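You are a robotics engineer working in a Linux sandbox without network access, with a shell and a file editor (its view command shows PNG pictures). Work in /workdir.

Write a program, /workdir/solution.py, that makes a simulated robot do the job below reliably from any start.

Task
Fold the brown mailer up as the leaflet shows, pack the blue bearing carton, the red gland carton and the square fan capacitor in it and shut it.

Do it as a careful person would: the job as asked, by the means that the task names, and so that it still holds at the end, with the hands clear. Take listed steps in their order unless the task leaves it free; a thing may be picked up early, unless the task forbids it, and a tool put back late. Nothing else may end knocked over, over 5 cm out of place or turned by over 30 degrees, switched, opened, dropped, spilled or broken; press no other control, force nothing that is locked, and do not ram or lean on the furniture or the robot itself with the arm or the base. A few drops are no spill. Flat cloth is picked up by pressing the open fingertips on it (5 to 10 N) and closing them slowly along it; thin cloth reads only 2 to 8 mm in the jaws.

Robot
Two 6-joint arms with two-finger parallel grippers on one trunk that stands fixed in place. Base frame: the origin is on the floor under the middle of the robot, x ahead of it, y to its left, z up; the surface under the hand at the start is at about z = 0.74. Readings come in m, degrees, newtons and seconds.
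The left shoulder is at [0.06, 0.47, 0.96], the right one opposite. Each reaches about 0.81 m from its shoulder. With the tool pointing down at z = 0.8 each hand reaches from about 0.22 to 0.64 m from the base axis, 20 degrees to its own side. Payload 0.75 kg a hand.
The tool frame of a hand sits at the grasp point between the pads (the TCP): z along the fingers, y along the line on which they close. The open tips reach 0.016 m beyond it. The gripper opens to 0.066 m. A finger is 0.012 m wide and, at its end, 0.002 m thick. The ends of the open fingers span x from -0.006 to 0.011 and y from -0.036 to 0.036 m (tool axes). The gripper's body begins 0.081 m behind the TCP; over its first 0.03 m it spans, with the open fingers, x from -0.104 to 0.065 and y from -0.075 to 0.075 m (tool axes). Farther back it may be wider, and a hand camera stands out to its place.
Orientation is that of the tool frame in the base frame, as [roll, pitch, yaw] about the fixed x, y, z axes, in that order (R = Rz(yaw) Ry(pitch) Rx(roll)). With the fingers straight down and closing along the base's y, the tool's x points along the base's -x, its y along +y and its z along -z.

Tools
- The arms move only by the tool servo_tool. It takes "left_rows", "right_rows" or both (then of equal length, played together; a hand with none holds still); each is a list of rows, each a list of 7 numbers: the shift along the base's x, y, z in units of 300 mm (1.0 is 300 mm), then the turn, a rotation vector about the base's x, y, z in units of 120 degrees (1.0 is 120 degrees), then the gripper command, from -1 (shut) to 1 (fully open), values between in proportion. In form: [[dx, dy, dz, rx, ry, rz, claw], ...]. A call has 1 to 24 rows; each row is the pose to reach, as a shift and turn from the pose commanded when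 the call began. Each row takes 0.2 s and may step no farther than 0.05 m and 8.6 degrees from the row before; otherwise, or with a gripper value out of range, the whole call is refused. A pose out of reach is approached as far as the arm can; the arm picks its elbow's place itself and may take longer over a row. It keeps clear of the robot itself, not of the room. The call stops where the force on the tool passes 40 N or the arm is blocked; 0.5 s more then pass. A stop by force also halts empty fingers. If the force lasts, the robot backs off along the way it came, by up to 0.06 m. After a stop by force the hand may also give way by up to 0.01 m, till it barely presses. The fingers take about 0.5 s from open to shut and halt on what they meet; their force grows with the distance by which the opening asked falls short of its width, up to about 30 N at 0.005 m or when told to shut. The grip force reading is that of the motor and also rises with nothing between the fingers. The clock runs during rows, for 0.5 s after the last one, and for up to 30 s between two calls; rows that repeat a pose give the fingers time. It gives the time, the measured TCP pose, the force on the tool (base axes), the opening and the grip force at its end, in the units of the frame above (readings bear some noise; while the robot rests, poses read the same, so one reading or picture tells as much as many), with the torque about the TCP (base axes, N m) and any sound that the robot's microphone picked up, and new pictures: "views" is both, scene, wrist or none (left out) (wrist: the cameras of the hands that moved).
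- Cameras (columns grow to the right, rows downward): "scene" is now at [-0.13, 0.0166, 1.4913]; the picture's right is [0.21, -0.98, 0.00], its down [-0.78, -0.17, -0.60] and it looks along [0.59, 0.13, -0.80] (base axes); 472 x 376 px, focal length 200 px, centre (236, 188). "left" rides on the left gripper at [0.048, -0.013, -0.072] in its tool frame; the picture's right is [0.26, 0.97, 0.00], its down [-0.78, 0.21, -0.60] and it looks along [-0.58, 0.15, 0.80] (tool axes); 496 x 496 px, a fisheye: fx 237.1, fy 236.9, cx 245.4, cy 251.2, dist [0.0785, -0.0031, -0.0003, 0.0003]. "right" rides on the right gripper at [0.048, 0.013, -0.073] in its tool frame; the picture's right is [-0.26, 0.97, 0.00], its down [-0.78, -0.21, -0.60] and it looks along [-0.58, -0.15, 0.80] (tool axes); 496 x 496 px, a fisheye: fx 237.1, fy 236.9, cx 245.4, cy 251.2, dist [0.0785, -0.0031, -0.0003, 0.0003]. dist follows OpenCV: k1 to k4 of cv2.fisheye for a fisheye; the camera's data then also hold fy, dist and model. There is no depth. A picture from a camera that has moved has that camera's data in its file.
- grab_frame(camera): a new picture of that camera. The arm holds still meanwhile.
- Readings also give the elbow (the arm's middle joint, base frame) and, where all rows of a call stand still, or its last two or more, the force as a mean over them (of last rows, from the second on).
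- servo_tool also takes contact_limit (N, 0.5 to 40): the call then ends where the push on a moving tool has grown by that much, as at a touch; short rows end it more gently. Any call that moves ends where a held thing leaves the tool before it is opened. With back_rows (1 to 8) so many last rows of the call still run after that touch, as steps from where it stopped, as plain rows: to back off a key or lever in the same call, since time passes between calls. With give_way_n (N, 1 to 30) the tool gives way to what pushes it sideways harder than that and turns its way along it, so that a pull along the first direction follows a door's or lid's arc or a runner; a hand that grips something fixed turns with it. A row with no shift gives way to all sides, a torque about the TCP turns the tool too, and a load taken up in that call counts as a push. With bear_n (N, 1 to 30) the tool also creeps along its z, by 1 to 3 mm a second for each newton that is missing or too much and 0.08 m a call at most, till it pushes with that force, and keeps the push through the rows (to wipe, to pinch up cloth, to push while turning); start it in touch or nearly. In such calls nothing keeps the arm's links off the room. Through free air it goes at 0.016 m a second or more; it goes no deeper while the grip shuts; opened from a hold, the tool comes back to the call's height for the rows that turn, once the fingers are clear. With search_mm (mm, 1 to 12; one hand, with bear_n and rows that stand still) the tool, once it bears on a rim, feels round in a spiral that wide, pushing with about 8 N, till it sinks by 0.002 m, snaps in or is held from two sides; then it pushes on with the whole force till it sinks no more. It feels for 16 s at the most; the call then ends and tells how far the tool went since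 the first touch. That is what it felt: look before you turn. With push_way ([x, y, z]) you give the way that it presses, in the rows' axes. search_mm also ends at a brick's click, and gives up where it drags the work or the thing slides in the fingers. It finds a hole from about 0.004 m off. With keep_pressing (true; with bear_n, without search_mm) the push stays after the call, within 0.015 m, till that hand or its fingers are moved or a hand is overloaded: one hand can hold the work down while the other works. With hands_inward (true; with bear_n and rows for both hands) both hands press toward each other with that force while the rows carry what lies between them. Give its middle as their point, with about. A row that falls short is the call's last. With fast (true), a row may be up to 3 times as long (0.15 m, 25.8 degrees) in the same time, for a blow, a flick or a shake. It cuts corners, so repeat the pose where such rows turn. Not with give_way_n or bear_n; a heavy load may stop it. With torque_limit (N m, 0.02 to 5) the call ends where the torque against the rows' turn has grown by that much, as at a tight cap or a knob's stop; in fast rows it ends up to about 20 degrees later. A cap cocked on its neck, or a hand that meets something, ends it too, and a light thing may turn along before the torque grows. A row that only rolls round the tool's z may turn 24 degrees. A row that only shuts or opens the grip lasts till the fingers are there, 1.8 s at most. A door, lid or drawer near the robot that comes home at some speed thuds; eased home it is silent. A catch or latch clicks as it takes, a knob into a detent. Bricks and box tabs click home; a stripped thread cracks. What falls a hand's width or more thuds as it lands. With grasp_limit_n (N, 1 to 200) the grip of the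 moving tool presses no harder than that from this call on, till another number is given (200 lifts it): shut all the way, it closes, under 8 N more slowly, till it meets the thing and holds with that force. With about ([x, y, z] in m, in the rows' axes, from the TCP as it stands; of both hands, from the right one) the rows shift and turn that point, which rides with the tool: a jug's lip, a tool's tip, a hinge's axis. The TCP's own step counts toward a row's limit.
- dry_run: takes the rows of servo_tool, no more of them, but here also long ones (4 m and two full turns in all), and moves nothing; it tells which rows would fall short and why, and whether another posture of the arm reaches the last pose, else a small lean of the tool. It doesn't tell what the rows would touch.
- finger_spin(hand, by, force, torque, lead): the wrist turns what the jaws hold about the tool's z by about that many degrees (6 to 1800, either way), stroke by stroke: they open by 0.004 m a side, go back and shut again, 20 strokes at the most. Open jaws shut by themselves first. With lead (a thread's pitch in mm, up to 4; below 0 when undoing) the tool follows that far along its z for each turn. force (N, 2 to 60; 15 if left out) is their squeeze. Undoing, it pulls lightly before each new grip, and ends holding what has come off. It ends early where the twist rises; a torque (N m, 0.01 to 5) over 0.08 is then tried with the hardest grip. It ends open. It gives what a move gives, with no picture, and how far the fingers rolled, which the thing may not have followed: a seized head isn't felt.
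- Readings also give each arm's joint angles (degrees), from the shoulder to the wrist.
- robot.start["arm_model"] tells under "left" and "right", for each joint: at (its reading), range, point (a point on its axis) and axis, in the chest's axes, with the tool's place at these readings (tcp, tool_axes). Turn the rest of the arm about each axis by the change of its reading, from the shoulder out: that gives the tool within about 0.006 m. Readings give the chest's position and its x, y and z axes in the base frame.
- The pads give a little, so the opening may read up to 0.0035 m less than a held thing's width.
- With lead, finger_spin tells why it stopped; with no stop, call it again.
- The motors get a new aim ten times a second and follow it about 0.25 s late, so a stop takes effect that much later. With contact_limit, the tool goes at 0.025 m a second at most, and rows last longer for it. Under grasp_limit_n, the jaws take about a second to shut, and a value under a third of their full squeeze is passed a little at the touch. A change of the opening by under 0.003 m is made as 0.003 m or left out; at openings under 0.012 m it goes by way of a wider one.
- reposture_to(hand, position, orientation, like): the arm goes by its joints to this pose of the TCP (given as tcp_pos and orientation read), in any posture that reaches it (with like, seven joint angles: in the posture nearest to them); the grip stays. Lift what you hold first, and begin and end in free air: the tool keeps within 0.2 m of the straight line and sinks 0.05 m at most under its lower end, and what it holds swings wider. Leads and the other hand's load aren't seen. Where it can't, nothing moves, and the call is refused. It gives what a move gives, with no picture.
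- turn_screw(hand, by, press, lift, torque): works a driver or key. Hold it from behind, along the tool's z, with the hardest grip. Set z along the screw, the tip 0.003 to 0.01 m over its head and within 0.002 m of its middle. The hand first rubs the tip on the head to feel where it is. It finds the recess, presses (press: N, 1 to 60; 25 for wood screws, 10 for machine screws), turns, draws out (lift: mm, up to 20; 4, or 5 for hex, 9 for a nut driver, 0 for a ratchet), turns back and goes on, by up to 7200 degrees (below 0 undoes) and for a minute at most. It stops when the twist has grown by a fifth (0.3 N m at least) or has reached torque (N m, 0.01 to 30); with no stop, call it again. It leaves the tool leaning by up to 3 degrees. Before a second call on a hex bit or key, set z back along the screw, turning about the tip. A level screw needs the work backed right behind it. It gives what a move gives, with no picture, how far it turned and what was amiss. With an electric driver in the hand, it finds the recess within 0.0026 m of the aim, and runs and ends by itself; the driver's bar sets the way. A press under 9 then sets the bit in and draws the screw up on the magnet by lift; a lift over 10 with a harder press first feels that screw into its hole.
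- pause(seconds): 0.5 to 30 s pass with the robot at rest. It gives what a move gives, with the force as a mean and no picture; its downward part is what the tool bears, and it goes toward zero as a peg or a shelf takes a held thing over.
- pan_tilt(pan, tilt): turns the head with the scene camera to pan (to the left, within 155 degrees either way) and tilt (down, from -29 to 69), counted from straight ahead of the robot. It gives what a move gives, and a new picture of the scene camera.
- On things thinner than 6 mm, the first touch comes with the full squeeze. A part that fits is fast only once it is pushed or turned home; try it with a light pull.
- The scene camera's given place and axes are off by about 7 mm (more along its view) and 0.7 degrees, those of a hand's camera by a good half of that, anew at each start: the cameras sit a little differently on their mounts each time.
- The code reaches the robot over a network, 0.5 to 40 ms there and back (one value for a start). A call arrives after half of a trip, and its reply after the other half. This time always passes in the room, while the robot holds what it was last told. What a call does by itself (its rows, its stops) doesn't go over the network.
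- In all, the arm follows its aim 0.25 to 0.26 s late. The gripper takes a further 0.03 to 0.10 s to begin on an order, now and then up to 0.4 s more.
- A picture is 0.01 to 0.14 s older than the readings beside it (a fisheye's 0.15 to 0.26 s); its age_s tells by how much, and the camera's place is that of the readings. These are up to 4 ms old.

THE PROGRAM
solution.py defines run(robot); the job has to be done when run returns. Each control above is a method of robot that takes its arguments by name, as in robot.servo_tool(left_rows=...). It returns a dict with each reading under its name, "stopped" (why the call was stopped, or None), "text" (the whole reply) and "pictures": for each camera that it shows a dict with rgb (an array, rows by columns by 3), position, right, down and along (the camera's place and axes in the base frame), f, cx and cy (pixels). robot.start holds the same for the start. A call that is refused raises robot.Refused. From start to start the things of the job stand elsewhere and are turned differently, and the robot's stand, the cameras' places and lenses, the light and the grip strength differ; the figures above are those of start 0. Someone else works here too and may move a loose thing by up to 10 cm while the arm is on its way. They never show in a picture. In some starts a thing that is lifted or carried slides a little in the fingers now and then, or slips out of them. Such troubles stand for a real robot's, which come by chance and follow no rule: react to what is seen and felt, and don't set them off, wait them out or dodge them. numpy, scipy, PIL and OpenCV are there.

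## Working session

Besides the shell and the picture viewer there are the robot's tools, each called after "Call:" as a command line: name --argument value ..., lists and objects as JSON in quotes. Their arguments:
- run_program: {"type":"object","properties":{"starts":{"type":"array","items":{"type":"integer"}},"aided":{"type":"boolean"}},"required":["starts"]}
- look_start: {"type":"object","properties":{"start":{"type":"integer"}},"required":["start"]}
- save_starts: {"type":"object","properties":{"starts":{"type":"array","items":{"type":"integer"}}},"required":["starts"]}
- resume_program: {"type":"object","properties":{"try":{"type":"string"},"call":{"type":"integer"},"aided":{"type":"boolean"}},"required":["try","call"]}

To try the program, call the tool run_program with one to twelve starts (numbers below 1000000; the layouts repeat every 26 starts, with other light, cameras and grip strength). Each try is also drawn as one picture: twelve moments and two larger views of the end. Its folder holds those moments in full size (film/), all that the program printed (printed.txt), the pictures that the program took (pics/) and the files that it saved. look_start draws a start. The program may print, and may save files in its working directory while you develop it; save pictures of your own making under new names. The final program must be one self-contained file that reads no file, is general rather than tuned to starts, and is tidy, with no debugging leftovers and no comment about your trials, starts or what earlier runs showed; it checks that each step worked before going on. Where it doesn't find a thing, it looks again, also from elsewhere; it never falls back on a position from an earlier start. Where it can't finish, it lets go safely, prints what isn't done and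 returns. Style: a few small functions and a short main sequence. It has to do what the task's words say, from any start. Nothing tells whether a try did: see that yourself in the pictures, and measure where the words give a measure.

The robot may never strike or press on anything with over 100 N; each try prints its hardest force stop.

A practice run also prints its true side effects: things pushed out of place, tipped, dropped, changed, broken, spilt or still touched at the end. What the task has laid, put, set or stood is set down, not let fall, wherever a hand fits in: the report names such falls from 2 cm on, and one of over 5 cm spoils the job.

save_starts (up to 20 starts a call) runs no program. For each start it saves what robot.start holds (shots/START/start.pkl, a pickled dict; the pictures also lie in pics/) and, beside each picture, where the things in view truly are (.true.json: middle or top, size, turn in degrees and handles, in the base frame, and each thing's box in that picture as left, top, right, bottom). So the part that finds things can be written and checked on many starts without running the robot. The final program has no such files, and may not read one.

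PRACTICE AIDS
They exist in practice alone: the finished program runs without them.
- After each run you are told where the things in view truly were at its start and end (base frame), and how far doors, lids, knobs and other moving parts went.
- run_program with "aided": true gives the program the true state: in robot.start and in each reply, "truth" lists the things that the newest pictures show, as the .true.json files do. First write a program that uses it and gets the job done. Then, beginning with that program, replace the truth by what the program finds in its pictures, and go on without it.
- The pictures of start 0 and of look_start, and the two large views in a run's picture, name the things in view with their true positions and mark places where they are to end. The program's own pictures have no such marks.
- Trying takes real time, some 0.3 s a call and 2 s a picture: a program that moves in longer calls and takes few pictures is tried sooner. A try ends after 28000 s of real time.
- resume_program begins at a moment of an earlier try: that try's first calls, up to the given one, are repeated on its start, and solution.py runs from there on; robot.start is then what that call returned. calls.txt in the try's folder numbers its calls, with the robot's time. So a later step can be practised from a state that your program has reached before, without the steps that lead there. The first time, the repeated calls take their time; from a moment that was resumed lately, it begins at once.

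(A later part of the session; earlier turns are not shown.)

```bash
cd /workdir && cat job.py | sed -n 1,420p
```

```text
from dev import *

# ---------------------------------------------------------------- poses and moves by the mailer

def each(path):
    return {hand: path(hand) for hand in HANDS}

def raised(X, height):
    return pose(p=height * UP) @ X

def at_height(X, height):
    return raised(X, TABLE + height - X[2, 3])

def backed(X, length):
    return X @ pose(p=[0, 0, -length])

def finger(width=OPEN):
    """The fingertip that lies lower when a hand leans in from its side; with a negative width, the other one."""
    return TIP + [0, width / 2, 0]

def place(c, hand, at, lean=0, heading=90, roll=-90, point=TIP, tilt=0):
    """A pose by the mailer's axes, mirrored for the right hand; heading 90 leans in from its side, 0 from the front."""
    s = SIDE[hand]
    R = hand_at(np.zeros(3), -heading * s, lean, roll * s)[:3, :3] @ turn([0, -tilt, 0])
    return c.box @ pose(R, np.multiply(at, [1, s, 1]) - R @ (point * [1, s, 1]))

def where(c, hand, point=TIP):
    """Where a point of the hand is, by the axes of `place`."""
    s = SIDE[hand]
    return apply(inv(c.box) @ c.arms[hand].pose, point * [1, s, 1]) * [1, s, 1]

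def on_panel(c, hand, name, u, w, off=0, **angles):
    """Where a point of the blank's underside gets to, by the hand's mirrored axes, with the creases at these angles."""
    s, full = SIDE[hand], lambda key: key if key in PANELS else f'{hand} {key}'.replace('_', ' ')
    frames = panel_frames({**c.angles, **{full(key): angle for key, angle in angles.items()}})
    return apply(frames[full(name)], [u, s * w, -off]) * [1, s, 1]

def side_arc(u, hinge, radius, angle):
    a = np.radians(angle)
    return np.array([u, hinge + radius * np.cos(a), CARD / 2 + radius * np.sin(a)])

def stand_by(c, *hands):
    c.move(**{hand: place(c, hand, [-60, 200, 130], 35) for hand in hands})

def lookout(hand, variant=0):
    """A pose high over the hand's own side of the table, clear of the work."""
    x, y, z, yaw = ((330, 460, 220, -20), (400, 330, 260, -70), (440, 480, 240, 30))[variant % 3]
    return hand_at([x, y * SIDE[hand], TABLE + z], yaw * SIDE[hand])

# Joint angles, high beside the work, that lead the wrist through its straight position and back to the same pose.
TURNING = np.array([[0., -8, 135, *wrist] for wrist in ((70, 28, -90), (-20, 28, 0), (-20, -28, 0), (-110, -28, 90))])

def set_wrist(c, hand, X, over):
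    """Go to a pose with the wrist the usual way or turned over."""
    arm, way = c.arms[hand], TURNING if over else TURNING[::-1]
    c.swing(hand, X)
    c.swing(hand, arm.forward(way[0]))
    for a, b in zip(way, way[1:]):
        c.move(**{hand: [arm.forward(q) for q in np.linspace(a, b, 12)[1:]]})
    if (arm.q[4] < 0) != over:
        c.jump(hand, arm.target, over)
    c.swing(hand, X)

def withdraw(c, variant=0):
    c.move(250, **each(lambda hand: (lookout(hand, variant), OPEN)))
    for hand in HANDS:
        if c.arms[hand].q[4] < 0:
            set_wrist(c, hand, lookout(hand, variant), False)

def holds_card(c, *hands):
    say('pinch', *[c.arms[hand].width for hand in hands])
    return all(.8 < c.arms[hand].width < 22 for hand in hands)

def pinch(c, *hands):
    """Shut the fingers; tells whether each hand has card between them."""
    c.move(hold=4, **{hand: (None, 0) for hand in hands})
    return holds_card(c, *hands)

def let_go(c, *hands, width=26):
    for hand in hands:
        c.arms[hand].load = np.zeros(3)
    c.move(hold=3, **{hand: (None, width) for hand in hands})
    c.move(**{hand: backed(c.arms[hand].target, 70) for hand in hands})

def press(c, force, *hands):
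    """Bear down with about this force from now on."""
    for hand in hands:
        c.arms[hand].load = -force * UP
    c.move(hold=4, **{hand: (None, None) for hand in hands})

# ---------------------------------------------------------------- finding the blank and making room

def find_blank(c):
    """Find the flat blank and calibrate both arms and the scene camera on it."""
    for hand in HANDS:
        c.jump(hand, lookout(hand))
    for pan in (0, 0, 20, -20):
        c.take(c.robot.pan_tilt(pan=pan, tilt=54))
        scene = c.view('scene')
        c.box, score = search_mailer(scene, {}, np.array([380, 0]), 280, np.arange(-60, 61, 3))
        say('blank', score, c.box[:2, 3], yaw_of(c.box))
        if score > .25:
            surveyed = c.survey()
            withdraw(c)
            if surveyed:
                return c.align_scene()
    raise Stuck('the flat mailer was not found')

def touch_point(c, hand):
    """A point of the flat card that the hand reaches with ease."""
    rows = [(-10, 150)] if 'back' in c.angles else [(-10, 220), (15, 220), (40, 220), (80, 130)]
    points = np.array([(u, SIDE[hand] * w, 0) for u, most in rows for w in range(40, most + 1, 10)])
    wish = [max(c.box[0, 3] - 10, 310), c.box[1, 3] / 2 + 130 * SIDE[hand], TABLE]
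    return points[norm(apply(c.box, points) - wish, axis=1).argmin()]

def slide(c, x):
    """Drag the mailer with two fingertips to the middle of the table, square to the robot."""
    goal = planar(x, 0, 0)
    for _ in range(8):
        if apart(c.box, goal) < 14:
            return
        points = each(lambda hand: touch_point(c, hand))
        both = lambda box, z: {hand: hand_at(apply(box, points[hand] + z * UP), -90 * s, 25, -90 * s)
                               for hand, s in SIDE.items()}
        c.move(**{hand: (X, 0) for hand, X in both(c.box, 70).items()})
        c.go(**both(c.box, 10))
        if c.look(HANDS) < 12:
            c.move(30, 0, **both(c.box, 2))
            press(c, 5, *HANDS)
            c.move(60, **each(lambda hand: [both(blend(c.box, goal, s), 2)[hand] for s in (.25, .5, .75, 1)]))
            press(c, 0, *HANDS)
            c.box = goal
        c.move(**each(lambda hand: [raised(c.arms[hand].target, z) for z in (10, 80)]))
        c.look(HANDS)
    if apart(c.box, goal) > 40:
        raise Stuck('the mailer would not slide into place')

# ---------------------------------------------------------------- handling the items

def spot_item(c, name, wrong=()):
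    """Find an item roughly, by the best sighting of the three cameras off the leaflet and the places found empty."""
    def barred(P):
        leaflet = (P[..., 0] > c.depth - 10) & (abs(P[..., 1]) < 250)
        return leaflet + sum(norm(P - spot, axis=-1) < 30 for spot in wrong)
    sightings = [search_item(c.bare_view(camera), name, np.array([460, y]), (250, size), 4, barred=barred)
                 for camera, y, size in (('scene', 0, 660), ('left', 360, 300), ('right', -360, 300))]
    say('spot', name, *[np.r_[score * 100, X[:2, 3]] for X, score in sightings], item_truth(c, name))
    return max(sightings, key=lambda sighting: sighting[1])[0]

def touches_mailer(c, X, margin=8):
    frames = panel_frames(c.angles)
    P = np.vstack([apply(inv(X) @ c.box @ frames[name], points[:, :3]) for name, points in RIMS.items()])
    return any(((P > low - margin) & (P < high + margin)).all(1).any() for low, high in BULK)

def grasps(c, hand, name, leans, worst=8):
    """Ways to hold an item by two of its sides, each as the hand's pose in the item's frame; the best first."""
    arm, item, found = c.arms[hand], c.items[name], []
    others = [other[:3, 3] for key, other in c.items.items() if key != name]
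    for yaw in range(90, 450, 90 if ITEMS[name][1] == ITEMS[name][2] else 180):
        for lean in leans:
            hold = hand_at([0, 0, 4.5], yaw, lean)
            (q, easy), (_, easy_above) = arm.solve(item @ hold), arm.solve(item @ backed(hold, 60))
            body = apply(item @ hold, BODY)
            crowded = sum(norm(apply(item @ hold, finger(w)) - other) < 48 for other in others for w in (OPEN, -OPEN))
            crowded += ((body[:, 0] > c.depth - 15) & (abs(body[:, 1]) < 330)).any()
            crowded += 2 * any(touches_mailer(c, item @ backed(hold, length)) for length in (0, 35))
            crowded += 9 * touches_mailer(c, item @ backed(hold, 70))
            if crowded <= worst and easy and easy_above and not ((body[:, 0] < 185) & (body[:, 2] < TABLE + 105)).any():
                found.append((abs(lean) + abs(q[5]) / 10 + 50 * crowded, hold))
    return [hold for _, hold in sorted(found, key=lambda pair: pair[0])]

def close_in(c, name):
    """Bring the nearer hand over an item and measure its place from there; tells which hand."""
    wrong = []
    for attempt in range(9):
        hand = HANDS[int(c.items[name][1, 3] < 0)]
        holds = grasps(c, hand, name, LEANS)
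        if holds:
            c.swing(hand, c.items[name] @ backed(holds[0], 70), OPEN)
            seen, score = search_item(c.bare_view(hand), name, c.items[name][:2, 3], 50, 1)
            say('close', name, score * 100, seen[:2, 3], yaw_of(seen), item_truth(c, name))
            if score > .5:
                shift, c.items[name] = norm((seen - c.items[name])[:3, 3]), seen
                if shift < 25:
                    return hand
                continue
        wrong.append(c.items[name][:3, 3])
        c.swing(hand, lookout(hand))
        withdraw(c, attempt)
        c.items[name] = spot_item(c, name, wrong[-2:])
        withdraw(c)
    raise Stuck(f'the {name} was not found within reach')

def holds_item(c, hand, name):
    return abs(c.arms[hand].width - ITEMS[name][1] + 1) < 4

def pick(c, hand, name, hold):
    """Take an item up a little; tells the hand's pose in the item's frame, or None if it isn't held."""
    arm, width = c.arms[hand], ITEMS[name][1]
    c.swing(hand, c.items[name] @ backed(hold, 50), OPEN)
    seen, score = search_item(c.bare_view(hand), name, c.items[name][:2, 3], 16, 1)
    say('pick', name, score * 100, seen[:2, 3], yaw_of(seen), item_truth(c, name))
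    if score < .5:
        return None
    period = 90 if width == ITEMS[name][2] else 180
    twist = (yaw_of(seen @ inv(c.items[name])) + period / 2) % period - period / 2
    item = c.items[name] = planar(*seen[:2, 3], yaw_of(c.items[name]) + twist)
    c.go(80, **{hand: item @ backed(hold, 24)})
    c.move(50, **{hand: item @ hold})
    say('down', apply(inv(item) @ arm.pose, TIP))
    if arm.pose[2, 3] < arm.target[2, 3] + 5:
        c.squeeze = 18
        c.move(hold=5, **{hand: (None, 0)})
        say('grip', arm.width)
        if holds_item(c, hand, name):
            c.carrying = hand
            held = inv(item) @ arm.pose
            c.move(80, **{hand: raised(item @ hold, 26)})
            if holds_item(c, hand, name):
                return held
    release(c, hand, OPEN)

def release(c, hand, width):
    c.squeeze, c.carrying = 200, None
    c.move(hold=3, **{hand: (None, width)})
    c.move(**{hand: backed(c.arms[hand].target, 70)})

def in_the_way(c, p, x):
    """Whether a point of the table lies where the hands will work, or where the blank will pass on its way there."""
    swept = np.vstack([apply(blend(c.box, planar(x, 0, 0), s), FLAT_RIM[::3, :3]) for s in np.linspace(.15, 1, 7)])
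    return abs(p[1]) < (415 if abs(p[0] - BENCH) < 105 else 335) or norm(swept[:, :2] - p[:2], axis=1).min() < 48

def parking(c, hand, name, hold, scene, x):
    """The free spot nearest to the hand's side of the work, where it can set the item down."""
    rgb, P = top_view(*scene, (430, 450 * SIDE[hand]), (220, 200), 5, TABLE)
    bare = (colours(rgb)['green'] > .1) | (norm(P - c.items[name][:3, 3], axis=2) < 50)
    room = cv2.distanceTransform(bare.astype(np.uint8), cv2.DIST_L2, 5)[8:-8:2, 8:-8:2] * 5
    spots = P[8:-8:2, 8:-8:2].reshape(-1, 3)
    for k in np.argsort(norm(spots[:, :2] - [400, 440 * SIDE[hand]], axis=1) + 20 * np.maximum(65 - room.ravel(), 0)):
        spot = planar(*spots[k, :2], yaw_of(c.items[name]))
        if not in_the_way(c, spots[k], x) and c.arms[hand].solve(spot @ hold)[1]:
            return spot

def park(c, name, x):
    """Carry an item, low over the table, to a free spot beside the work."""
    for _ in range(6):
        scene = c.view('scene')
        hand = close_in(c, name)
        for hold in grasps(c, hand, name, LEANS):
            spot = parking(c, hand, name, hold, scene, x)
            if spot is not None:
                break
        else:
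            break
        held = pick(c, hand, name, hold)
        if held is not None:
            c.move(120, **{hand: raised(spot @ held, 26)})
            if holds_item(c, hand, name):
                c.move(50, **{hand: raised(spot @ held, .5)})
            c.items[name] = c.arms[hand].pose @ inv(held)
            c.items[name] = planar(*c.items[name][:2, 3], yaw_of(c.items[name]))
            release(c, hand, OPEN)
            close_in(c, name)
        c.swing(hand, lookout(hand))
        if held is not None and not in_the_way(c, c.items[name][:3, 3] + [0, 12 * SIDE[hand], 0], x):
            return
    raise Stuck(f'the {name} could not be moved out of the way')

def make_room(c):
    """Clear the items from the work and lay the blank there, short of the leaflet."""
    c.depth = free_depth(c.view('scene'))
    x = np.clip(c.depth - 305, 290, BENCH)
    c.items = {name: spot_item(c, name) for name in ITEMS}
    for name in sorted(ITEMS, key=lambda name: -abs(c.items[name][1, 3])):
        if in_the_way(c, c.items[name][:3, 3] - [0, 10 * np.sign(c.items[name][1, 3]), 0], x):
            park(c, name, x)
    c.look()
    slide(c, x)
    withdraw(c)
    c.survey()

# ---------------------------------------------------------------- folding

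def pry_up(c, hand, name, u, edge, angle, tilt=0):
    """Press one finger on the card, shut the other on a flap's edge, and tip the hand over."""
    arm, gap = c.arms[hand], 3
    corner = np.array([5. * (tilt > 0), 0, 0])
    def at(z, tipped=0, width=OPEN):
        return place(c, hand, [u, edge + gap - OPEN, z], 1.8 - tipped, point=finger(-width) + corner, tilt=tilt)
    for force in (14, 16, 18, 18, 18):
        c.move(**{hand: (at(70), OPEN)})
        c.go(**{hand: at(12)})
        c.look([hand])
        c.go(40, .7, **{hand: at(6)})
        c.move(20, 0, **{hand: at(2.5)})
        arm.contact = finger(-OPEN * arm.side) + corner
        press(c, force, hand)
        c.squeeze, arm.grip = 4, 0
        c.move(hold=6, **{hand: at(2.5, 0, OPEN - gap)})
        say('shut', arm.width, where(c, hand, finger(-arm.width) + corner), where(c, hand, finger(arm.width) + corner))
        for a in (3, 12, angle):
            held = arm.width > 55
            if held:
                c.move(**{hand: at(2.5, a, arm.width)})
        say('tipped', arm.width, where(c, hand, finger(-arm.width) + corner), where(c, hand, finger(arm.width) + corner), c.reply[hand + '_contact_force'])
        c.squeeze, arm.grip, arm.load = 200, OPEN if held and arm.width > 50 else arm.width, np.zeros(3)
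        c.move(hold=5, **{hand: (None, None)})
        c.move(**{hand: [raised(arm.target, 20), (at(70), OPEN)]})
        arm.contact = TIP
        if held:
            stand_by(c, hand)
            c.look([hand], search={name: (.46 * angle - 5, 0)})
            if c.angles[name] > 7:
                return
    raise Stuck(f'the {name} would not lift')

def ear_grip(c, hand, wall, angle, steep=0):
    """The pose that holds an ear near its crease when its wall stands at `angle`; a steep hand bends the ear back."""
    s, ear = SIDE[hand], f'{hand} {wall} ear'
    lean = 45 + angle / 45 + 12 * (wall == 'back') * np.sin(np.radians(angle))
    lean -= np.interp(angle, [105, 155], [0, steep])
    along = hand_at(np.zeros(3), -90 * s, lean)[:3, 2]
    bend = np.degrees(np.arctan(panel_frames({wall: angle})[wall][:3, 2] @ along / (s * along[1])))
    E = panel_frames({wall: angle, ear: bend})[ear]
    return c.box @ tool(apply(E, [WALLS[wall] * 98.5, s * 105, CARD / 2]), along, -s * E[:3, 2])

def reach_under_ears(c, wall):
    """Slip one finger of each hand under a loosened ear and follow the ear to its crease."""
    def at(hand, radius, angle, width, z=0):
        spot = side_arc((98.5 - 6 * (radius > 30)) * WALLS[wall], 95, radius, angle) + z * UP
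        return place(c, hand, spot, 45 + 10 * (angle < 20), point=finger(width)), width
    c.move(**each(lambda hand: at(hand, 75, 0, OPEN, 60)))
    c.go(**each(lambda hand: at(hand, 66, 0, OPEN, 8)))
    c.look(HANDS, [f'{hand} {wall} ear' for hand in HANDS])
    c.go(40, **each(lambda hand: at(hand, 58, 0, OPEN, 3)))
    c.move(60, **each(lambda hand: [at(hand, 41, 6, OPEN), at(hand, 41, 35, 40), at(hand, 24, 33, 16)]))
    c.move(40, **each(lambda hand: (ear_grip(c, hand, wall, 0), 12)))

def reach_over_ears(c, wall):
    at = lambda hand, length: (backed(ear_grip(c, hand, wall, c.angles[wall]), length), 54)
    c.move(**each(lambda hand: at(hand, 70)))
    c.look(HANDS, [wall])
    c.go(80, **each(lambda hand: [at(hand, 45), at(hand, 0)]))

def overbend(c, wall, reach, most, steep=0):
    """Hold a wall by both ears and roll it far past upright, since the crease springs back."""
    def arc(a, b):
        angles = np.linspace(a, b, int(abs(b - a) / 9) + 2)[1:]
        return each(lambda hand: [ear_grip(c, hand, wall, angle, steep) for angle in angles])
    for _ in range(3):
        reach(c, wall)
        if pinch(c, *HANDS):
            break
        let_go(c, *HANDS)
    else:
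        raise Stuck(f'the ears of the {wall} wall could not be held')
    c.move(**arc(c.angles.get(wall, 0), most))
    snap(c, 'over', ('scene',))
    c.move(**arc(most, 100))
    let_go(c, *HANDS)
    c.angles.update({wall: 82, **{f'{hand} {wall} ear': -8 - .7 * steep for hand in HANDS}})
    c.look(HANDS, search={wall: np.arange(2, 100, 12)})
    snap(c, 'free', ('scene', 'left'))
    if c.angles[wall] < 60:
        raise Stuck(f'the {wall} wall would not stay up')

def loosen_ears(c, wall):
    stand_by(c, *HANDS)
    for hand in HANDS:
        pry_up(c, hand, f'{hand} {wall} ear', 80 * WALLS[wall], 147.3, 33, tilt=30 * (wall == 'back'))

def set_wrists(c, over, wall):
    roll = -90 if wall == 'back' else -175
    for hand in HANDS:
        set_wrist(c, hand, place(c, hand, [60 * WALLS[wall], 230, 130], 50, roll=roll), over)

def wall_grip(c, hand, angle):
    """The pose that holds the back wall by its end, under the lid's wing."""
    s, lean = SIDE[hand], np.radians(65)
    grip = tool([102, s * 85, CARD / 2], [-np.cos(lean), -s * np.sin(lean), 0], [0, 0, -s])
    return c.box @ panel_frames({'back': angle})['back'] @ grip

def hold_back_wall(c, hand, angle=86):
    for _ in range(3):
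        c.swing(hand, raised(backed(wall_grip(c, hand, c.angles['back']), 85), 10), 32)
        c.go(80, **{hand: [backed(wall_grip(c, hand, c.angles['back']), length) for length in (50, 0)]})
        if pinch(c, hand):
            c.arms[hand].load, c.angles['back'] = -7 * UP, angle
            return c.move(**{hand: wall_grip(c, hand, angle)})
        let_go(c, hand)
        c.swing(hand, place(c, hand, [-60, 200, 130], 35))
        c.look(HANDS, ['back'])
    raise Stuck('the back wall could not be held')

def sweep_back_ear(c, hand, most=165):
    """Push the ear round with the shut fingers, nearly flat to the back wall."""
    def poke(bend, out=40, up=0):
        lean, tilt = np.interp(bend, [30, 70], [57, 53]), np.interp(bend, [-28, 0, 40, 100, 160], [2, 5, 15, 18, 20])
        return place(c, hand, on_panel(c, hand, 'back ear', 98, 95 + out, 4, back_ear=bend) + up * UP, lean, tilt=tilt)
    c.move(**{hand: (poke(-25, 75, 15), 0)})
    c.go(**{hand: poke(-28)})
    c.move(100, **{hand: [poke(bend) for bend in np.linspace(-10, most, 12)]})
    snap(c, 'swept', ('scene',))
    c.move(**{hand: [poke(bend) for bend in (135, 110, 85, 60, 45)] + [poke(30, 70, 50)]})
    c.angles[hand + ' back ear'] = 86

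def pinch_front_ear(c, hand):
    """Sweep the ear round with one finger and pinch it to the front wall with the other."""
    at = lambda u, width, w, z=28: (place(c, hand, [u, w, z], 35, roll=180, point=finger(width)), width)
    arm = c.arms[hand]
    c.swing(hand, *at(-104, 0, 146, 90))
    c.go(**{hand: at(-104, 0, 132)})
    c.move(80, **{hand: [at(-76, 0, 139), at(-76, 32, 137), at(-76, 52, 125), at(-76, 58, 103)]})
    c.move(80, **{hand: [at(-76, 52, 78), at(-72, 32, 62)]})
    c.squeeze = 12
    c.move(hold=4, **{hand: (at(-56, 6, 60)[0], 0)})
    snap(c, 'pinch', ('scene',))
    c.squeeze, pinched = 200, 4 < arm.width < 13 and norm(arm.shortfall(arm.target)) < 9
    c.move(80, **{hand: [at(-56, 22, 62), at(-56, 34, 80), at(-56, 38, 102), at(-72, 50, 116), at(-72, 50, 150, 90)]})
    return pinched
```

```bash
cd /workdir && cat job.py | sed -n 420,804p
```

```text
    return pinched

def fold_ears(c, hand):
    """Fold in both ears on one side."""
    front, back, pinched = hand + ' front ear', hand + ' back ear', False
    c.look(HANDS)
    for _ in range(3):
        if c.angles[back] < 45:
            sweep_back_ear(c, hand)
        pinched = pinched or pinch_front_ear(c, hand)
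        c.angles[front] = 86 * pinched
        stand_by(c, hand)
        c.look(HANDS, search={back: (86, -5, 25)})
        snap(c, 'ears', ('scene', hand))
        if pinched and c.angles[back] > 45:
            return
    raise Stuck(f'the {hand} ears would not fold in')

def side_grip(c, hand, fold, reach, lean=None, width=None):
    """The upper fingertip on the inner wall; the lower one on the outer wall, unless `lean` and `width` are given."""
    top = min(.47 * fold, 64)
    upper = on_panel(c, hand, 'inner', -12, 168.2 + reach, outer=90, top=top, inner=fold - top)
    lower = on_panel(c, hand, 'outer', -12, 127.7, outer=90)
    if lean is None:
        lean, width = np.degrees(np.arctan2(upper[2] - lower[2], lower[1] - upper[1])), norm(upper - lower)
    return place(c, hand, upper, lean, point=finger(-width), tilt=np.interp(lean, [10, 45], [20, 6])), width

def raise_side(c, hand):
    """Lift the side wall by its end, then push it upright close to its top crease, so that this will bend most."""
    def at(radius, angle, width=0):
        lean = np.interp(angle, [15, 50], [45, 50])
        return place(c, hand, side_arc(-12, 98.2, radius, angle), lean, point=finger(-width), tilt=6), width
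    c.move(**{hand: at(158, 22)})
    c.go(**{hand: at(142, 2.2)})
    c.move(60, **{hand: [at(120, 1), at(113, 15)]})
    c.move(100, **{hand: [at(112 - angle / 14, angle) for angle in range(28, 101, 12)]})
    c.move(**{hand: [at(110, 80), at(112, 60), at(112, 42), at(78, 34)]})
    c.move(80, **{hand: [at(77, 48), at(77, 62, 20), at(77, 76, 40), at(77, 90, 46)]})
    snap(c, 'near', ('scene',))

# Stages of rolling a side wall over: its fold, the upper fingertip's reach, and perhaps the hand's lean and opening.
ROLLING = [(60, 8, 50, 46), (90, 11, 50, 44), (115, 16, 46, 40), (135, 26), (155, 33), (170, 36), (180, 37)]

def roll_side(c, hand, stages):
    """Roll the side wall over the ears and pinch it."""
    for stage in stages:
        c.move(60, **{hand: side_grip(c, hand, *stage)})
    pinch(c, hand)
    snap(c, 'shut', ('scene',))
    c.move(**{hand: side_grip(c, hand, 180, 39, -6, 9)[0]})

def lock_side(c, hand):
    """Rock the pinched side wall, which draws its inner half down; tells whether both tabs clicked home."""
    arm = c.arms[hand]
    pivot, arm.load = where(c, hand, finger(arm.width)), -4 * UP
    def rock(lean, squeeze):
        c.squeeze = squeeze
        c.move(hold=3, **{hand: (None, 0)})
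        c.move(hold=3, **{hand: (place(c, hand, pivot, lean, point=finger(arm.width), tilt=20), 0)})
        snap(c, f'rock{lean}', ('scene',))
    for _ in range(4):
        if c.clicks < 2:
            rock(9, 4 if arm.width < 11 else 200)
            rock(-7, 200)
    return c.clicks >= 2

def fold_side(c, hand):
    fold_ears(c, hand)
    c.clicks = 0
    raise_side(c, hand)
    for stages in (ROLLING, *[ROLLING[:3:-1] + ROLLING[3:]] * 2):
        c.arms[hand].load = np.zeros(3)
        roll_side(c, hand, stages)
        if lock_side(c, hand):
            c.angles.update({f'{hand} {name}': 90 for name in ('outer', 'top', 'inner', 'front ear', 'back ear')})
            return
    raise Stuck(f'the tabs of the {hand} side would not click in')

def square_up(c):
    """With both side walls in the hands, draw the tray to the place where it is packed."""
    goal = planar(BENCH - 30, 0, 0)
    for arm in c.arms.values():
        arm.load = np.zeros(3)
    c.move(40, **each(lambda hand: goal @ inv(c.box) @ c.arms[hand].target))
    c.box = goal

def seat_sides(c):
    """Press both side walls down on their tabs with the fingers' flanks, since a tip could lodge in the crease."""
    top = lambda w, z, width=0: each(lambda hand: (place(c, hand, [-15, w, z], 45, roll=-60), width))
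    c.move(hold=3, **each(lambda hand: (None, 26)))
    c.move(**each(lambda hand: [place(c, hand, [-12, 95, z], lean, tilt=20) for z, lean in ((50, 0), (95, 12))]))
    c.move(**top(86, 90))
    for w in (83, 80):
        c.go(**top(w, 72))
        c.move(30, **top(w, 65))
        press(c, 12, *HANDS)
        snap(c, 'seat', ('scene', 'left'))
        seated = all(56 < where(c, hand)[2] < 72 for hand in HANDS)
        press(c, 0, *HANDS)
    c.move(**top(86, 90))
    c.move(hold=4, **top(86, 90, 40))
    stand_by(c, *HANDS)
    if not seated:
        raise Stuck('the side walls do not stand as they should')

def loosen_sides(c):
    """Bend the ends of the side walls up a little, so that a finger gets under them later."""
    stand_by(c, *HANDS)
    for hand in HANDS:
        pry_up(c, hand, hand + ' inner', 0, 229.7, 45)

def fold_back(c):
    loosen_ears(c, 'back')
    set_wrists(c, True, 'back')
    overbend(c, 'back', reach_under_ears, 160)
    set_wrists(c, False, 'back')
    slide(c, BENCH)

def fold_front(c):
    """The wrists can't roll far enough in one go, so the ears are taken twice."""
    loosen_ears(c, 'front')
    overbend(c, 'front', reach_under_ears, 156)
    set_wrists(c, True, 'front')
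    overbend(c, 'front', reach_over_ears, 178, 34)
    set_wrists(c, False, 'front')
    stand_by(c, *HANDS)

def fold_left(c):
    """The right hand holds the back wall upright meanwhile."""
    c.look(HANDS, ['back'])
    hold_back_wall(c, 'right')
    fold_side(c, 'left')

def fold_right(c):
    """The left hand holds the mailer down by its finished side meanwhile."""
    press(c, 7, 'left')
    let_go(c, 'right')
    c.swing('right', place(c, 'right', [-60, 200, 130], 35))
    fold_side(c, 'right')

def finish_tray(c):
    c.angles.update(front=89, back=89)
    square_up(c)
    seat_sides(c)
    c.look(HANDS, ['lid'])
    snap(c, 'tray', ('scene', 'left', 'right'))
    withdraw(c)

# ---------------------------------------------------------------- packing

# Where each item is laid in the mailer, and how the hand leans there.
SPOTS = {'blue bearing carton': (-18, -32, -4), 'red gland carton': (-18, 32, -4), 'square fan capacitor': (28, 0, -25)}

def carry_in(c, hand, name):
    """Carry the held item round the lid and over a side wall and set it down; tells whether it is seen at its spot."""
    (u, v, lean), s = SPOTS[name], SIDE[hand]
    at = lambda u, v, z, lean=lean: c.box @ hand_at([u, v, CARD + 4.5 + z], 180, lean)
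    steps = (lambda: c.swing(hand, at(-40, 270 * s, 30, 0)),
             c.look,
             lambda: c.move(**{hand: [at(-35, 200 * s, 80, -4), at(u - 20, v, 80)]}),
             lambda: c.go(60, **{hand: at(u - 4, v, 62)}),
             lambda: c.go(60, **{hand: at(u, v, 22)}))
    for step in steps:
        step()
        if c.arms[hand].width < 20:
            return False
    if norm(c.arms[hand].shortfall(at(u, v, 22))[:2]) > 15:
        c.move(**{hand: [at(u - 10, v, 80), at(-40, 270 * s, 80, 0)]})
        raise Stuck(f'the {hand} hand did not reach into the mailer')
    for z in (12, 0):
        if c.arms[hand].pose[2, 3] < c.arms[hand].target[2, 3] + 3:
            c.move(30, **{hand: at(u, v, z)})
    say('set', where(c, hand), c.arms[hand].bias)
    c.squeeze, c.carrying = 200, None
    c.move(hold=3, **{hand: (None, ITEMS[name][1] + 9)})
    c.move(80, **{hand: at(u - 10 * (lean < -10), v, 80)})
    snap(c, 'laid', (hand, 'scene'))
    say(item_truth(c, name))
    if search_item(c.bare_view(hand), name, apply(c.box, [u, v, 0])[:2], 16, 1)[1] < .25:
        return False
    c.move(**{hand: [at(u - 25, v, 90), at(-40, 270 * s, 100, 0)]})
    return True

def fell_inside(c, hand, name):
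    """Look below the hand for an item that slipped from the fingers; tells whether it lies in the mailer."""
    below = c.arms[hand].pose[:2, 3]
    c.move(**{hand: (at_height(c.arms[hand].target, 100), OPEN)})
    c.items[name] = search_item(c.bare_view(hand), name, below, 70, 2)[0]
    say('fell', name, c.items[name][:2, 3], item_truth(c, name))
    c.move(**{hand: c.box @ hand_at([-40, 270 * SIDE[hand], 105], 180)})
    return (abs(apply(inv(c.box), c.items[name][:3, 3])[:2]) < [55, 90]).all()

def pack(c, name):
    """Take an item and lay it in the mailer; one that can't be held well where it lies is moved first."""
    for attempt in range(6):
        hand = close_in(c, name)
        holds = grasps(c, hand, name, SPOTS[name][2:], attempt)
        if not holds:
            park(c, name, BENCH)
        elif pick(c, hand, name, holds[0]) is not None:
            done = carry_in(c, hand, name)
            c.squeeze, c.carrying = 200, None
            done = done or fell_inside(c, hand, name)
            c.swing(hand, lookout(hand), OPEN)
            if done:
                del c.items[name]
                return
    raise Stuck(f'the {name} could not be packed')

# ---------------------------------------------------------------- shutting the lid

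def tuck_grip(c, hand, bend):
    """The pose that holds the tuck flap by its end, from the side, when it is bent by `bend`."""
    s = SIDE[hand]
    grip = tool([263, s * 62, CARD / 2], [0, -s, 0], [0, 0, s])
    return c.box @ panel_frames({**c.angles, 'tuck': bend})['tuck'] @ grip

def bend_tuck(c, hand='right'):
    """Bend the tuck flap just so far that its spring will later hold the lid shut."""
    c.angles.update(lid=0, tuck=0)
    for _ in range(3):
        c.swing(hand, backed(tuck_grip(c, hand, c.angles['tuck']), 100), 26)
        c.look([hand], ['lid', 'tuck'])
        X = tuck_grip(c, hand, c.angles['tuck'])
        c.go(100, **{hand: [backed(X, 45), X]})
        if pinch(c, hand):
            c.arms[hand].load = -5 * UP
            c.move(**{hand: [tuck_grip(c, hand, bend) for bend in (*range(0, 136, 15), 115, 95, 74)]})
            c.angles['tuck'] = 60
        bent = holds_card(c, hand)
        let_go(c, hand)
        if bent:
            return
    raise Stuck('the tuck flap could not be held')

def wing_grip(c, hand, lid, bend):
    """The pose that holds a wing of the lid by its outer edge, tipped outward as far as the pinch allows."""
    s, lean, wing = SIDE[hand], np.radians(72 - .9 * max(lid, 0)), hand + ' wing'
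    grip = tool([198, s * 131, CARD / 2], [-np.cos(lean), -s * np.sin(lean), 0], [0, 0, -s], TIP - [0, 0, 12])
    tipped = about(TIP, [s * np.interp(bend, [60, 89, 98], [0, 4, 10]), 0, 0])
    return c.box @ panel_frames({**c.angles, 'lid': lid, wing: bend})[wing] @ grip @ tipped

def beside_wing(c, hand):
    return place(c, hand, [0, 280, 150], 60, roll=-45)

def pinch_wings(c):
    for hand in HANDS:
        set_wrist(c, hand, beside_wing(c, hand), True)
        c.swing(hand, backed(wing_grip(c, hand, 0, 0), 80), 36)
    for _ in range(3):
        c.look(HANDS, ['lid', 'tuck'])
        grips = each(lambda hand: wing_grip(c, hand, c.angles['lid'], 0))
        c.go(100, **{hand: [(backed(X, 40), 36), X] for hand, X in grips.items()})
        if pinch(c, *HANDS):
            return
        let_go(c, *HANDS)
    raise Stuck('the wings of the lid could not be held')

def lead_wings_in(c):
    """Turn both wings forward together and draw the lid down by them till they are between the walls."""
    c.box = planar(BENCH + 35, 8, 0)
    c.move(60, **each(lambda hand: wing_grip(c, hand, 0, 0)))
    for arm in c.arms.values():
        arm.load = -2 * UP
    c.move(**each(lambda hand: [wing_grip(c, hand, 0, bend) for bend in np.linspace(0, 84, 8)]))
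    for arm in c.arms.values():
        arm.load = np.array([0, -3 * arm.side, -2])
    c.move(**each(lambda hand: wing_grip(c, hand, 0, 98)))
    c.squeeze = 8
    stages = (10, 98), (20, 98), (30, 98), (40, 96), (50, 93)
    c.move(60, **each(lambda hand: [wing_grip(c, hand, lid, bend) for lid, bend in stages]))
    snap(c, 'down', ('scene',))
    c.squeeze = 200
    for arm in c.arms.values():
        arm.load = -1 * UP
    c.move(**each(lambda hand: wing_grip(c, hand, 50, 89)))
    c.angles.update({'lid': 50, 'tuck': 55, 'left wing': 89, 'right wing': 89})

def leave_wing(c, hand):
    X = c.arms[hand].target
    c.arms[hand].load = np.zeros(3)
    c.move(hold=4, **{hand: (None, 26)})
    c.move(60, **{hand: [pose(p=shift) @ X for shift in ([-36, 0, 10], [-44, 40 * SIDE[hand], 22])]})
    c.move(**{hand: place(c, hand, [-40, 200, 130], 66, 30, 0)})
    set_wrist(c, hand, beside_wing(c, hand), False)

def astride(c, hand, lid, bend, back):
    """One fingertip on the tuck flap and the other on the lid, `back` from their crease."""
    rear = on_panel(c, hand, 'lid', 229.5 - back, -20, lid=lid)
    front = on_panel(c, hand, 'tuck', 229.5 + 35, -20, lid=lid, tuck=bend)
    width, lean = norm(rear - front), np.degrees(np.arctan2(rear[2] - front[2], rear[0] - front[0]))
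    return place(c, hand, rear, lean, 0, 90, finger(width), 20 - lean / 2), width

def cage_lid(c, hand):
    """Set the open fingers astride the lid's front crease, so that the lid can't spring up."""
    stand_by(c, hand)
    c.look([hand], ['lid', 'tuck'])
    X, width = astride(c, hand, 48, 54, 26)
    c.swing(hand, raised(X, 35), width)
    c.go(**{hand: raised(X, 10)})
    c.push(hand, [(X, width)])
    snap(c, 'corner', ('scene',))

def behind(c, hand, u, w=24, z=42):
    return place(c, hand, [u, w, z], 55, 110, -75, TIP + [5, 0, 0])

def back_stop(c, hand):
    """Set the shut fingers against the back wall, so that the mailer can't slide away."""
    c.move(**{hand: [(behind(c, hand, 75, 170, 100), 0), behind(c, hand, 75, 50, 70)]})
    c.go(80, **{hand: behind(c, hand, 68)})
    c.move(20, **{hand: behind(c, hand, 58)})
    c.box = c.box @ pose(p=[where(c, hand, TIP + [5, 0, 0])[0] - 58, 0, 0])

def tuck_in(c, hand):
    """Push the tuck flap under the lid, lower it behind the front wall and press; tells whether the lid went home."""
    def on_lid(lid, lean):
        return place(c, hand, on_panel(c, hand, 'lid', 188, -20, lid=lid), lean, 0, 90, finger(62), 20), 62
    stages = (48, 75, 30), (49, 95, 35), (50, 116, 42), (56, 116, 44), (62, 116, 45), (68, 116, 45)
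    c.push(hand, [astride(c, hand, *stage) for stage in stages])
    snap(c, 'in', ('scene', hand))
    c.push(hand, [on_lid(71, 2), on_lid(81, -2)])
    c.move(40, **{hand: on_lid(91, -4)})
    for force in (14, 20, 26):
        press(c, force, hand)
        snap(c, 'pressed', ('scene', hand))
        height = where(c, hand)[2]
        if height < 68:
            break
    press(c, 0, hand)
    c.move(**{hand: raised(c.arms[hand].target, 60)})
    c.angles.update({'lid': 88, 'tuck': 90})
    return height < 71

def fold_wings(c):
    pinch_wings(c)
    lead_wings_in(c)
    if not holds_card(c, *HANDS):
        raise Stuck('a wing of the lid slipped from the fingers')

def shut_lid(c):
    """The right hand takes over the lid and shuts it, while the left one keeps the mailer from sliding."""
    leave_wing(c, 'right')
    cage_lid(c, 'right')
    leave_wing(c, 'left')
    stand_by(c, 'left')
    c.look(['left'], ['lid', 'tuck'])
    back_stop(c, 'left')
    home = tuck_in(c, 'right')
    c.move(left=[behind(c, 'left', 72, 40, 60), behind(c, 'left', 75, 170, 100)])
    stand_by(c, *HANDS)
    c.look(HANDS)
    lid = search_angle([c.view(name) for name in ('scene', *HANDS)], c.box, c.angles, 'lid', np.arange(90, 0, -10))
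    say('lid', lid)
    snap(c, 'end', ('scene', 'left', 'right'))
    if lid < 80 or not home:
        raise Stuck('the lid would not stay shut')

# ---------------------------------------------------------------- the job

def stand_clear(c):
    """Set down what is carried, open both hands, draw them back along the fingers and take them up out of the way."""
    if c.carrying:
        c.move(40, **{c.carrying: at_height(c.arms[c.carrying].target, 22)})
    c.squeeze, c.carrying = 200, None
    let_go(c, *HANDS, width=OPEN)
    c.move(**each(lambda hand: at_height(c.arms[hand].target, 170)))

STEPS = [('find the mailer', find_blank), ('make room', make_room), ('loosen the side walls', loosen_sides),
         ('raise the back wall', fold_back), ('raise the front wall', fold_front),
         ('fold the left side', fold_left), ('fold the right side', fold_right), ('seat the side walls', finish_tray),
         *[(f'pack the {name}', lambda c, name=name: pack(c, name)) for name in SPOTS],
         ('bend the tuck flap', bend_tuck), ('fold the wings in', fold_wings), ('shut the lid', shut_lid)]

def run(robot):
    c, steps = resume(robot, list(STEPS))
    try:
        while steps:
            steps[0][1](c)
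            mark(c, f's{STEPS.index(steps[0]) + 1}')
            steps.pop(0)
        if UNTIL[0] < 99: return  # dev
        withdraw(c)
    except (Stuck, ValueError, robot.Refused) as trouble:
        print(f'Stopped because {trouble}. Not done:', ', '.join(name for name, _ in steps))
        stand_clear(c)
```

```bash
cd /workdir && python3 chk.py 076 077 && cat chk.py && cat probe_look.py
```

```text
import sys,glob,os,re
from PIL import Image, ImageDraw
dirs=sorted(sum([glob.glob(f'runs/{r}_*') for r in sys.argv[1:]],[]))
W=Image.new('RGB',(6*250,((len(dirs)+2)//3)*250))
for j,d in enumerate(dirs):
    sc=sorted(glob.glob(d+'/pics/*_scene.png'),key=lambda f:int(re.findall(r'(\d+)_scene',f)[0]))
    for k,f in enumerate((sc[-6],sc[-1])):
        im=Image.open(f).convert('RGB').crop((191,115,281,205)).resize((250,250),Image.LANCZOS)
        ImageDraw.Draw(im).text((2,2),d[9:]+' '+os.path.basename(f)[:-4],fill=(255,0,0))
        W.paste(im,((j%3*2+k)*250,j//3*250))
W.save('v/a.png')
import numpy as np
def run(robot):
    seen={}
    for cam in ('scene','right','left'):
        r=robot.grab_frame(camera=cam)
        for t in r.get('truth') or []:
            if 'now' in t: seen[t['name'][13:]]=t['now']
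            elif t['name']=='brown mailer': seen['box']=(t['centre'],t['yaw'],t['tilt'])
    print(seen)
    r=robot.start
    for h in ('left','right'): print(h,r[h+'_tcp_pos'],r[h+'_orientation'],r[h+'_width'],r[h+'_contact_force'])
```

View /workdir/v/a.png

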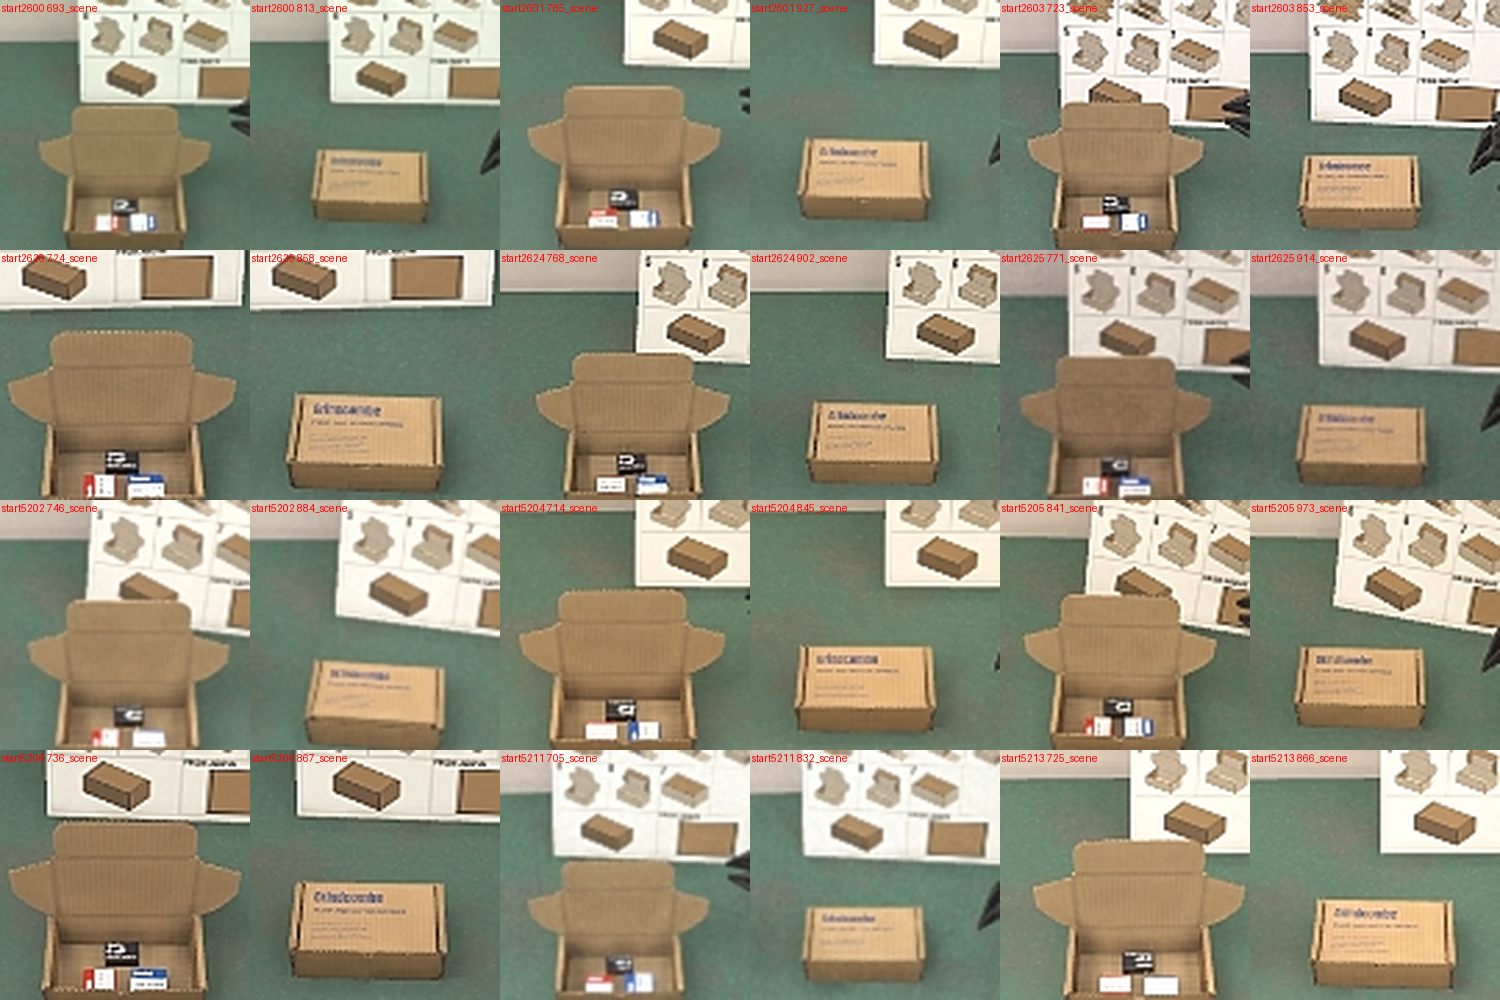

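```bash
cd /workdir && ls runs/077_start5202 && ls runs/077_start5202/pics | tr '\n' ' ' | tail -c 1500 && echo && sed -n 735,775p runs/077_start5202/calls.txt | cut -c1-200
```

```text
calls.txt
film
film.png
pics
printed.txt
solution.py
 416_left.json 416_left.png 417_right.json 417_right.png 455_scene.json 455_scene.png 456_left.json 456_left.png 457_right.json 457_right.png 466_scene.json 466_scene.png 467_left.json 467_left.png 468_right.json 468_right.png 503_scene.json 503_scene.png 504_left.json 504_left.png 505_right.json 505_right.png 512_scene.json 512_scene.png 513_left.json 513_left.png 514_right.json 514_right.png 533_scene.json 533_scene.png 534_left.json 534_left.png 535_right.json 535_right.png 568_scene.json 568_scene.png 569_left.json 569_left.png 570_right.json 570_right.png 590_scene.json 590_scene.png 591_left.json 591_left.png 592_right.json 592_right.png 639_scene.json 639_scene.png 640_left.json 640_left.png 641_right.json 641_right.png 646_left.json 646_left.png 649_left.json 649_left.png 657_scene.json 657_scene.png 670_left.json 670_left.png 681_left.json 681_left.png 683_left.json 683_left.png 693_scene.json 693_scene.png 705_left.json 705_left.png 712_right.json 712_right.png 714_right.json 714_right.png 725_scene.json 725_scene.png 735_right.json 735_right.png 746_scene.json 746_scene.png 747_right.json 747_right.png 790_scene.json 790_scene.png 791_left.json 791_left.png 792_right.json 792_right.png 820_scene.json 820_scene.png 821_right.json 821_right.png 843_scene.json 843_scene.png 844_left.json 844_left.png 881_scene.json 881_scene.png 882_left.json 882_left.png 883_right.json 883_right.png 884_scene.json 884_scene.png 885_left.json 885_left.png 886_right.json 886_right.png 
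735 1194.8 s servo_tool
736 1198.0 s servo_tool
737 1201.1 s servo_tool
738 1204.5 s servo_tool
739 1205.6 s servo_tool
740 1206.8 s servo_tool
741 1207.9 s servo_tool
742 1211.3 s servo_tool
743 1212.4 s servo_tool
744 1212.4 s grab_frame
745 1212.5 s grab_frame
746 1212.6 s grab_frame
747 1215.6 s servo_tool
748 1216.7 s servo_tool
749 1218.6 s servo_tool
750 1220.8 s servo_tool
751 1225.8 s servo_tool
752 1227.1 s servo_tool
753 1230.1 s servo_tool
754 1231.3 s servo_tool
755 1233.0 s servo_tool
756 1236.1 s servo_tool
757 1237.4 s servo_tool
758 1238.2 s reposture_to
759 1239.0 s reposture_to
760 1243.5 s servo_tool
761 1244.7 s servo_tool
762 1245.8 s servo_tool
763 1247.0 s servo_tool
764 1250.3 s servo_tool
765 1251.4 s servo_tool
766 1252.6 s servo_tool
767 1253.7 s servo_tool
768 1256.9 s servo_tool
769 1260.0 s servo_tool
770 1263.2 s servo_tool
771 1266.6 s servo_tool
772 1267.7 s servo_tool
773 1270.7 s servo_tool
774 1270.7 s grab_frame
775 1270.8 s grab_frame
```

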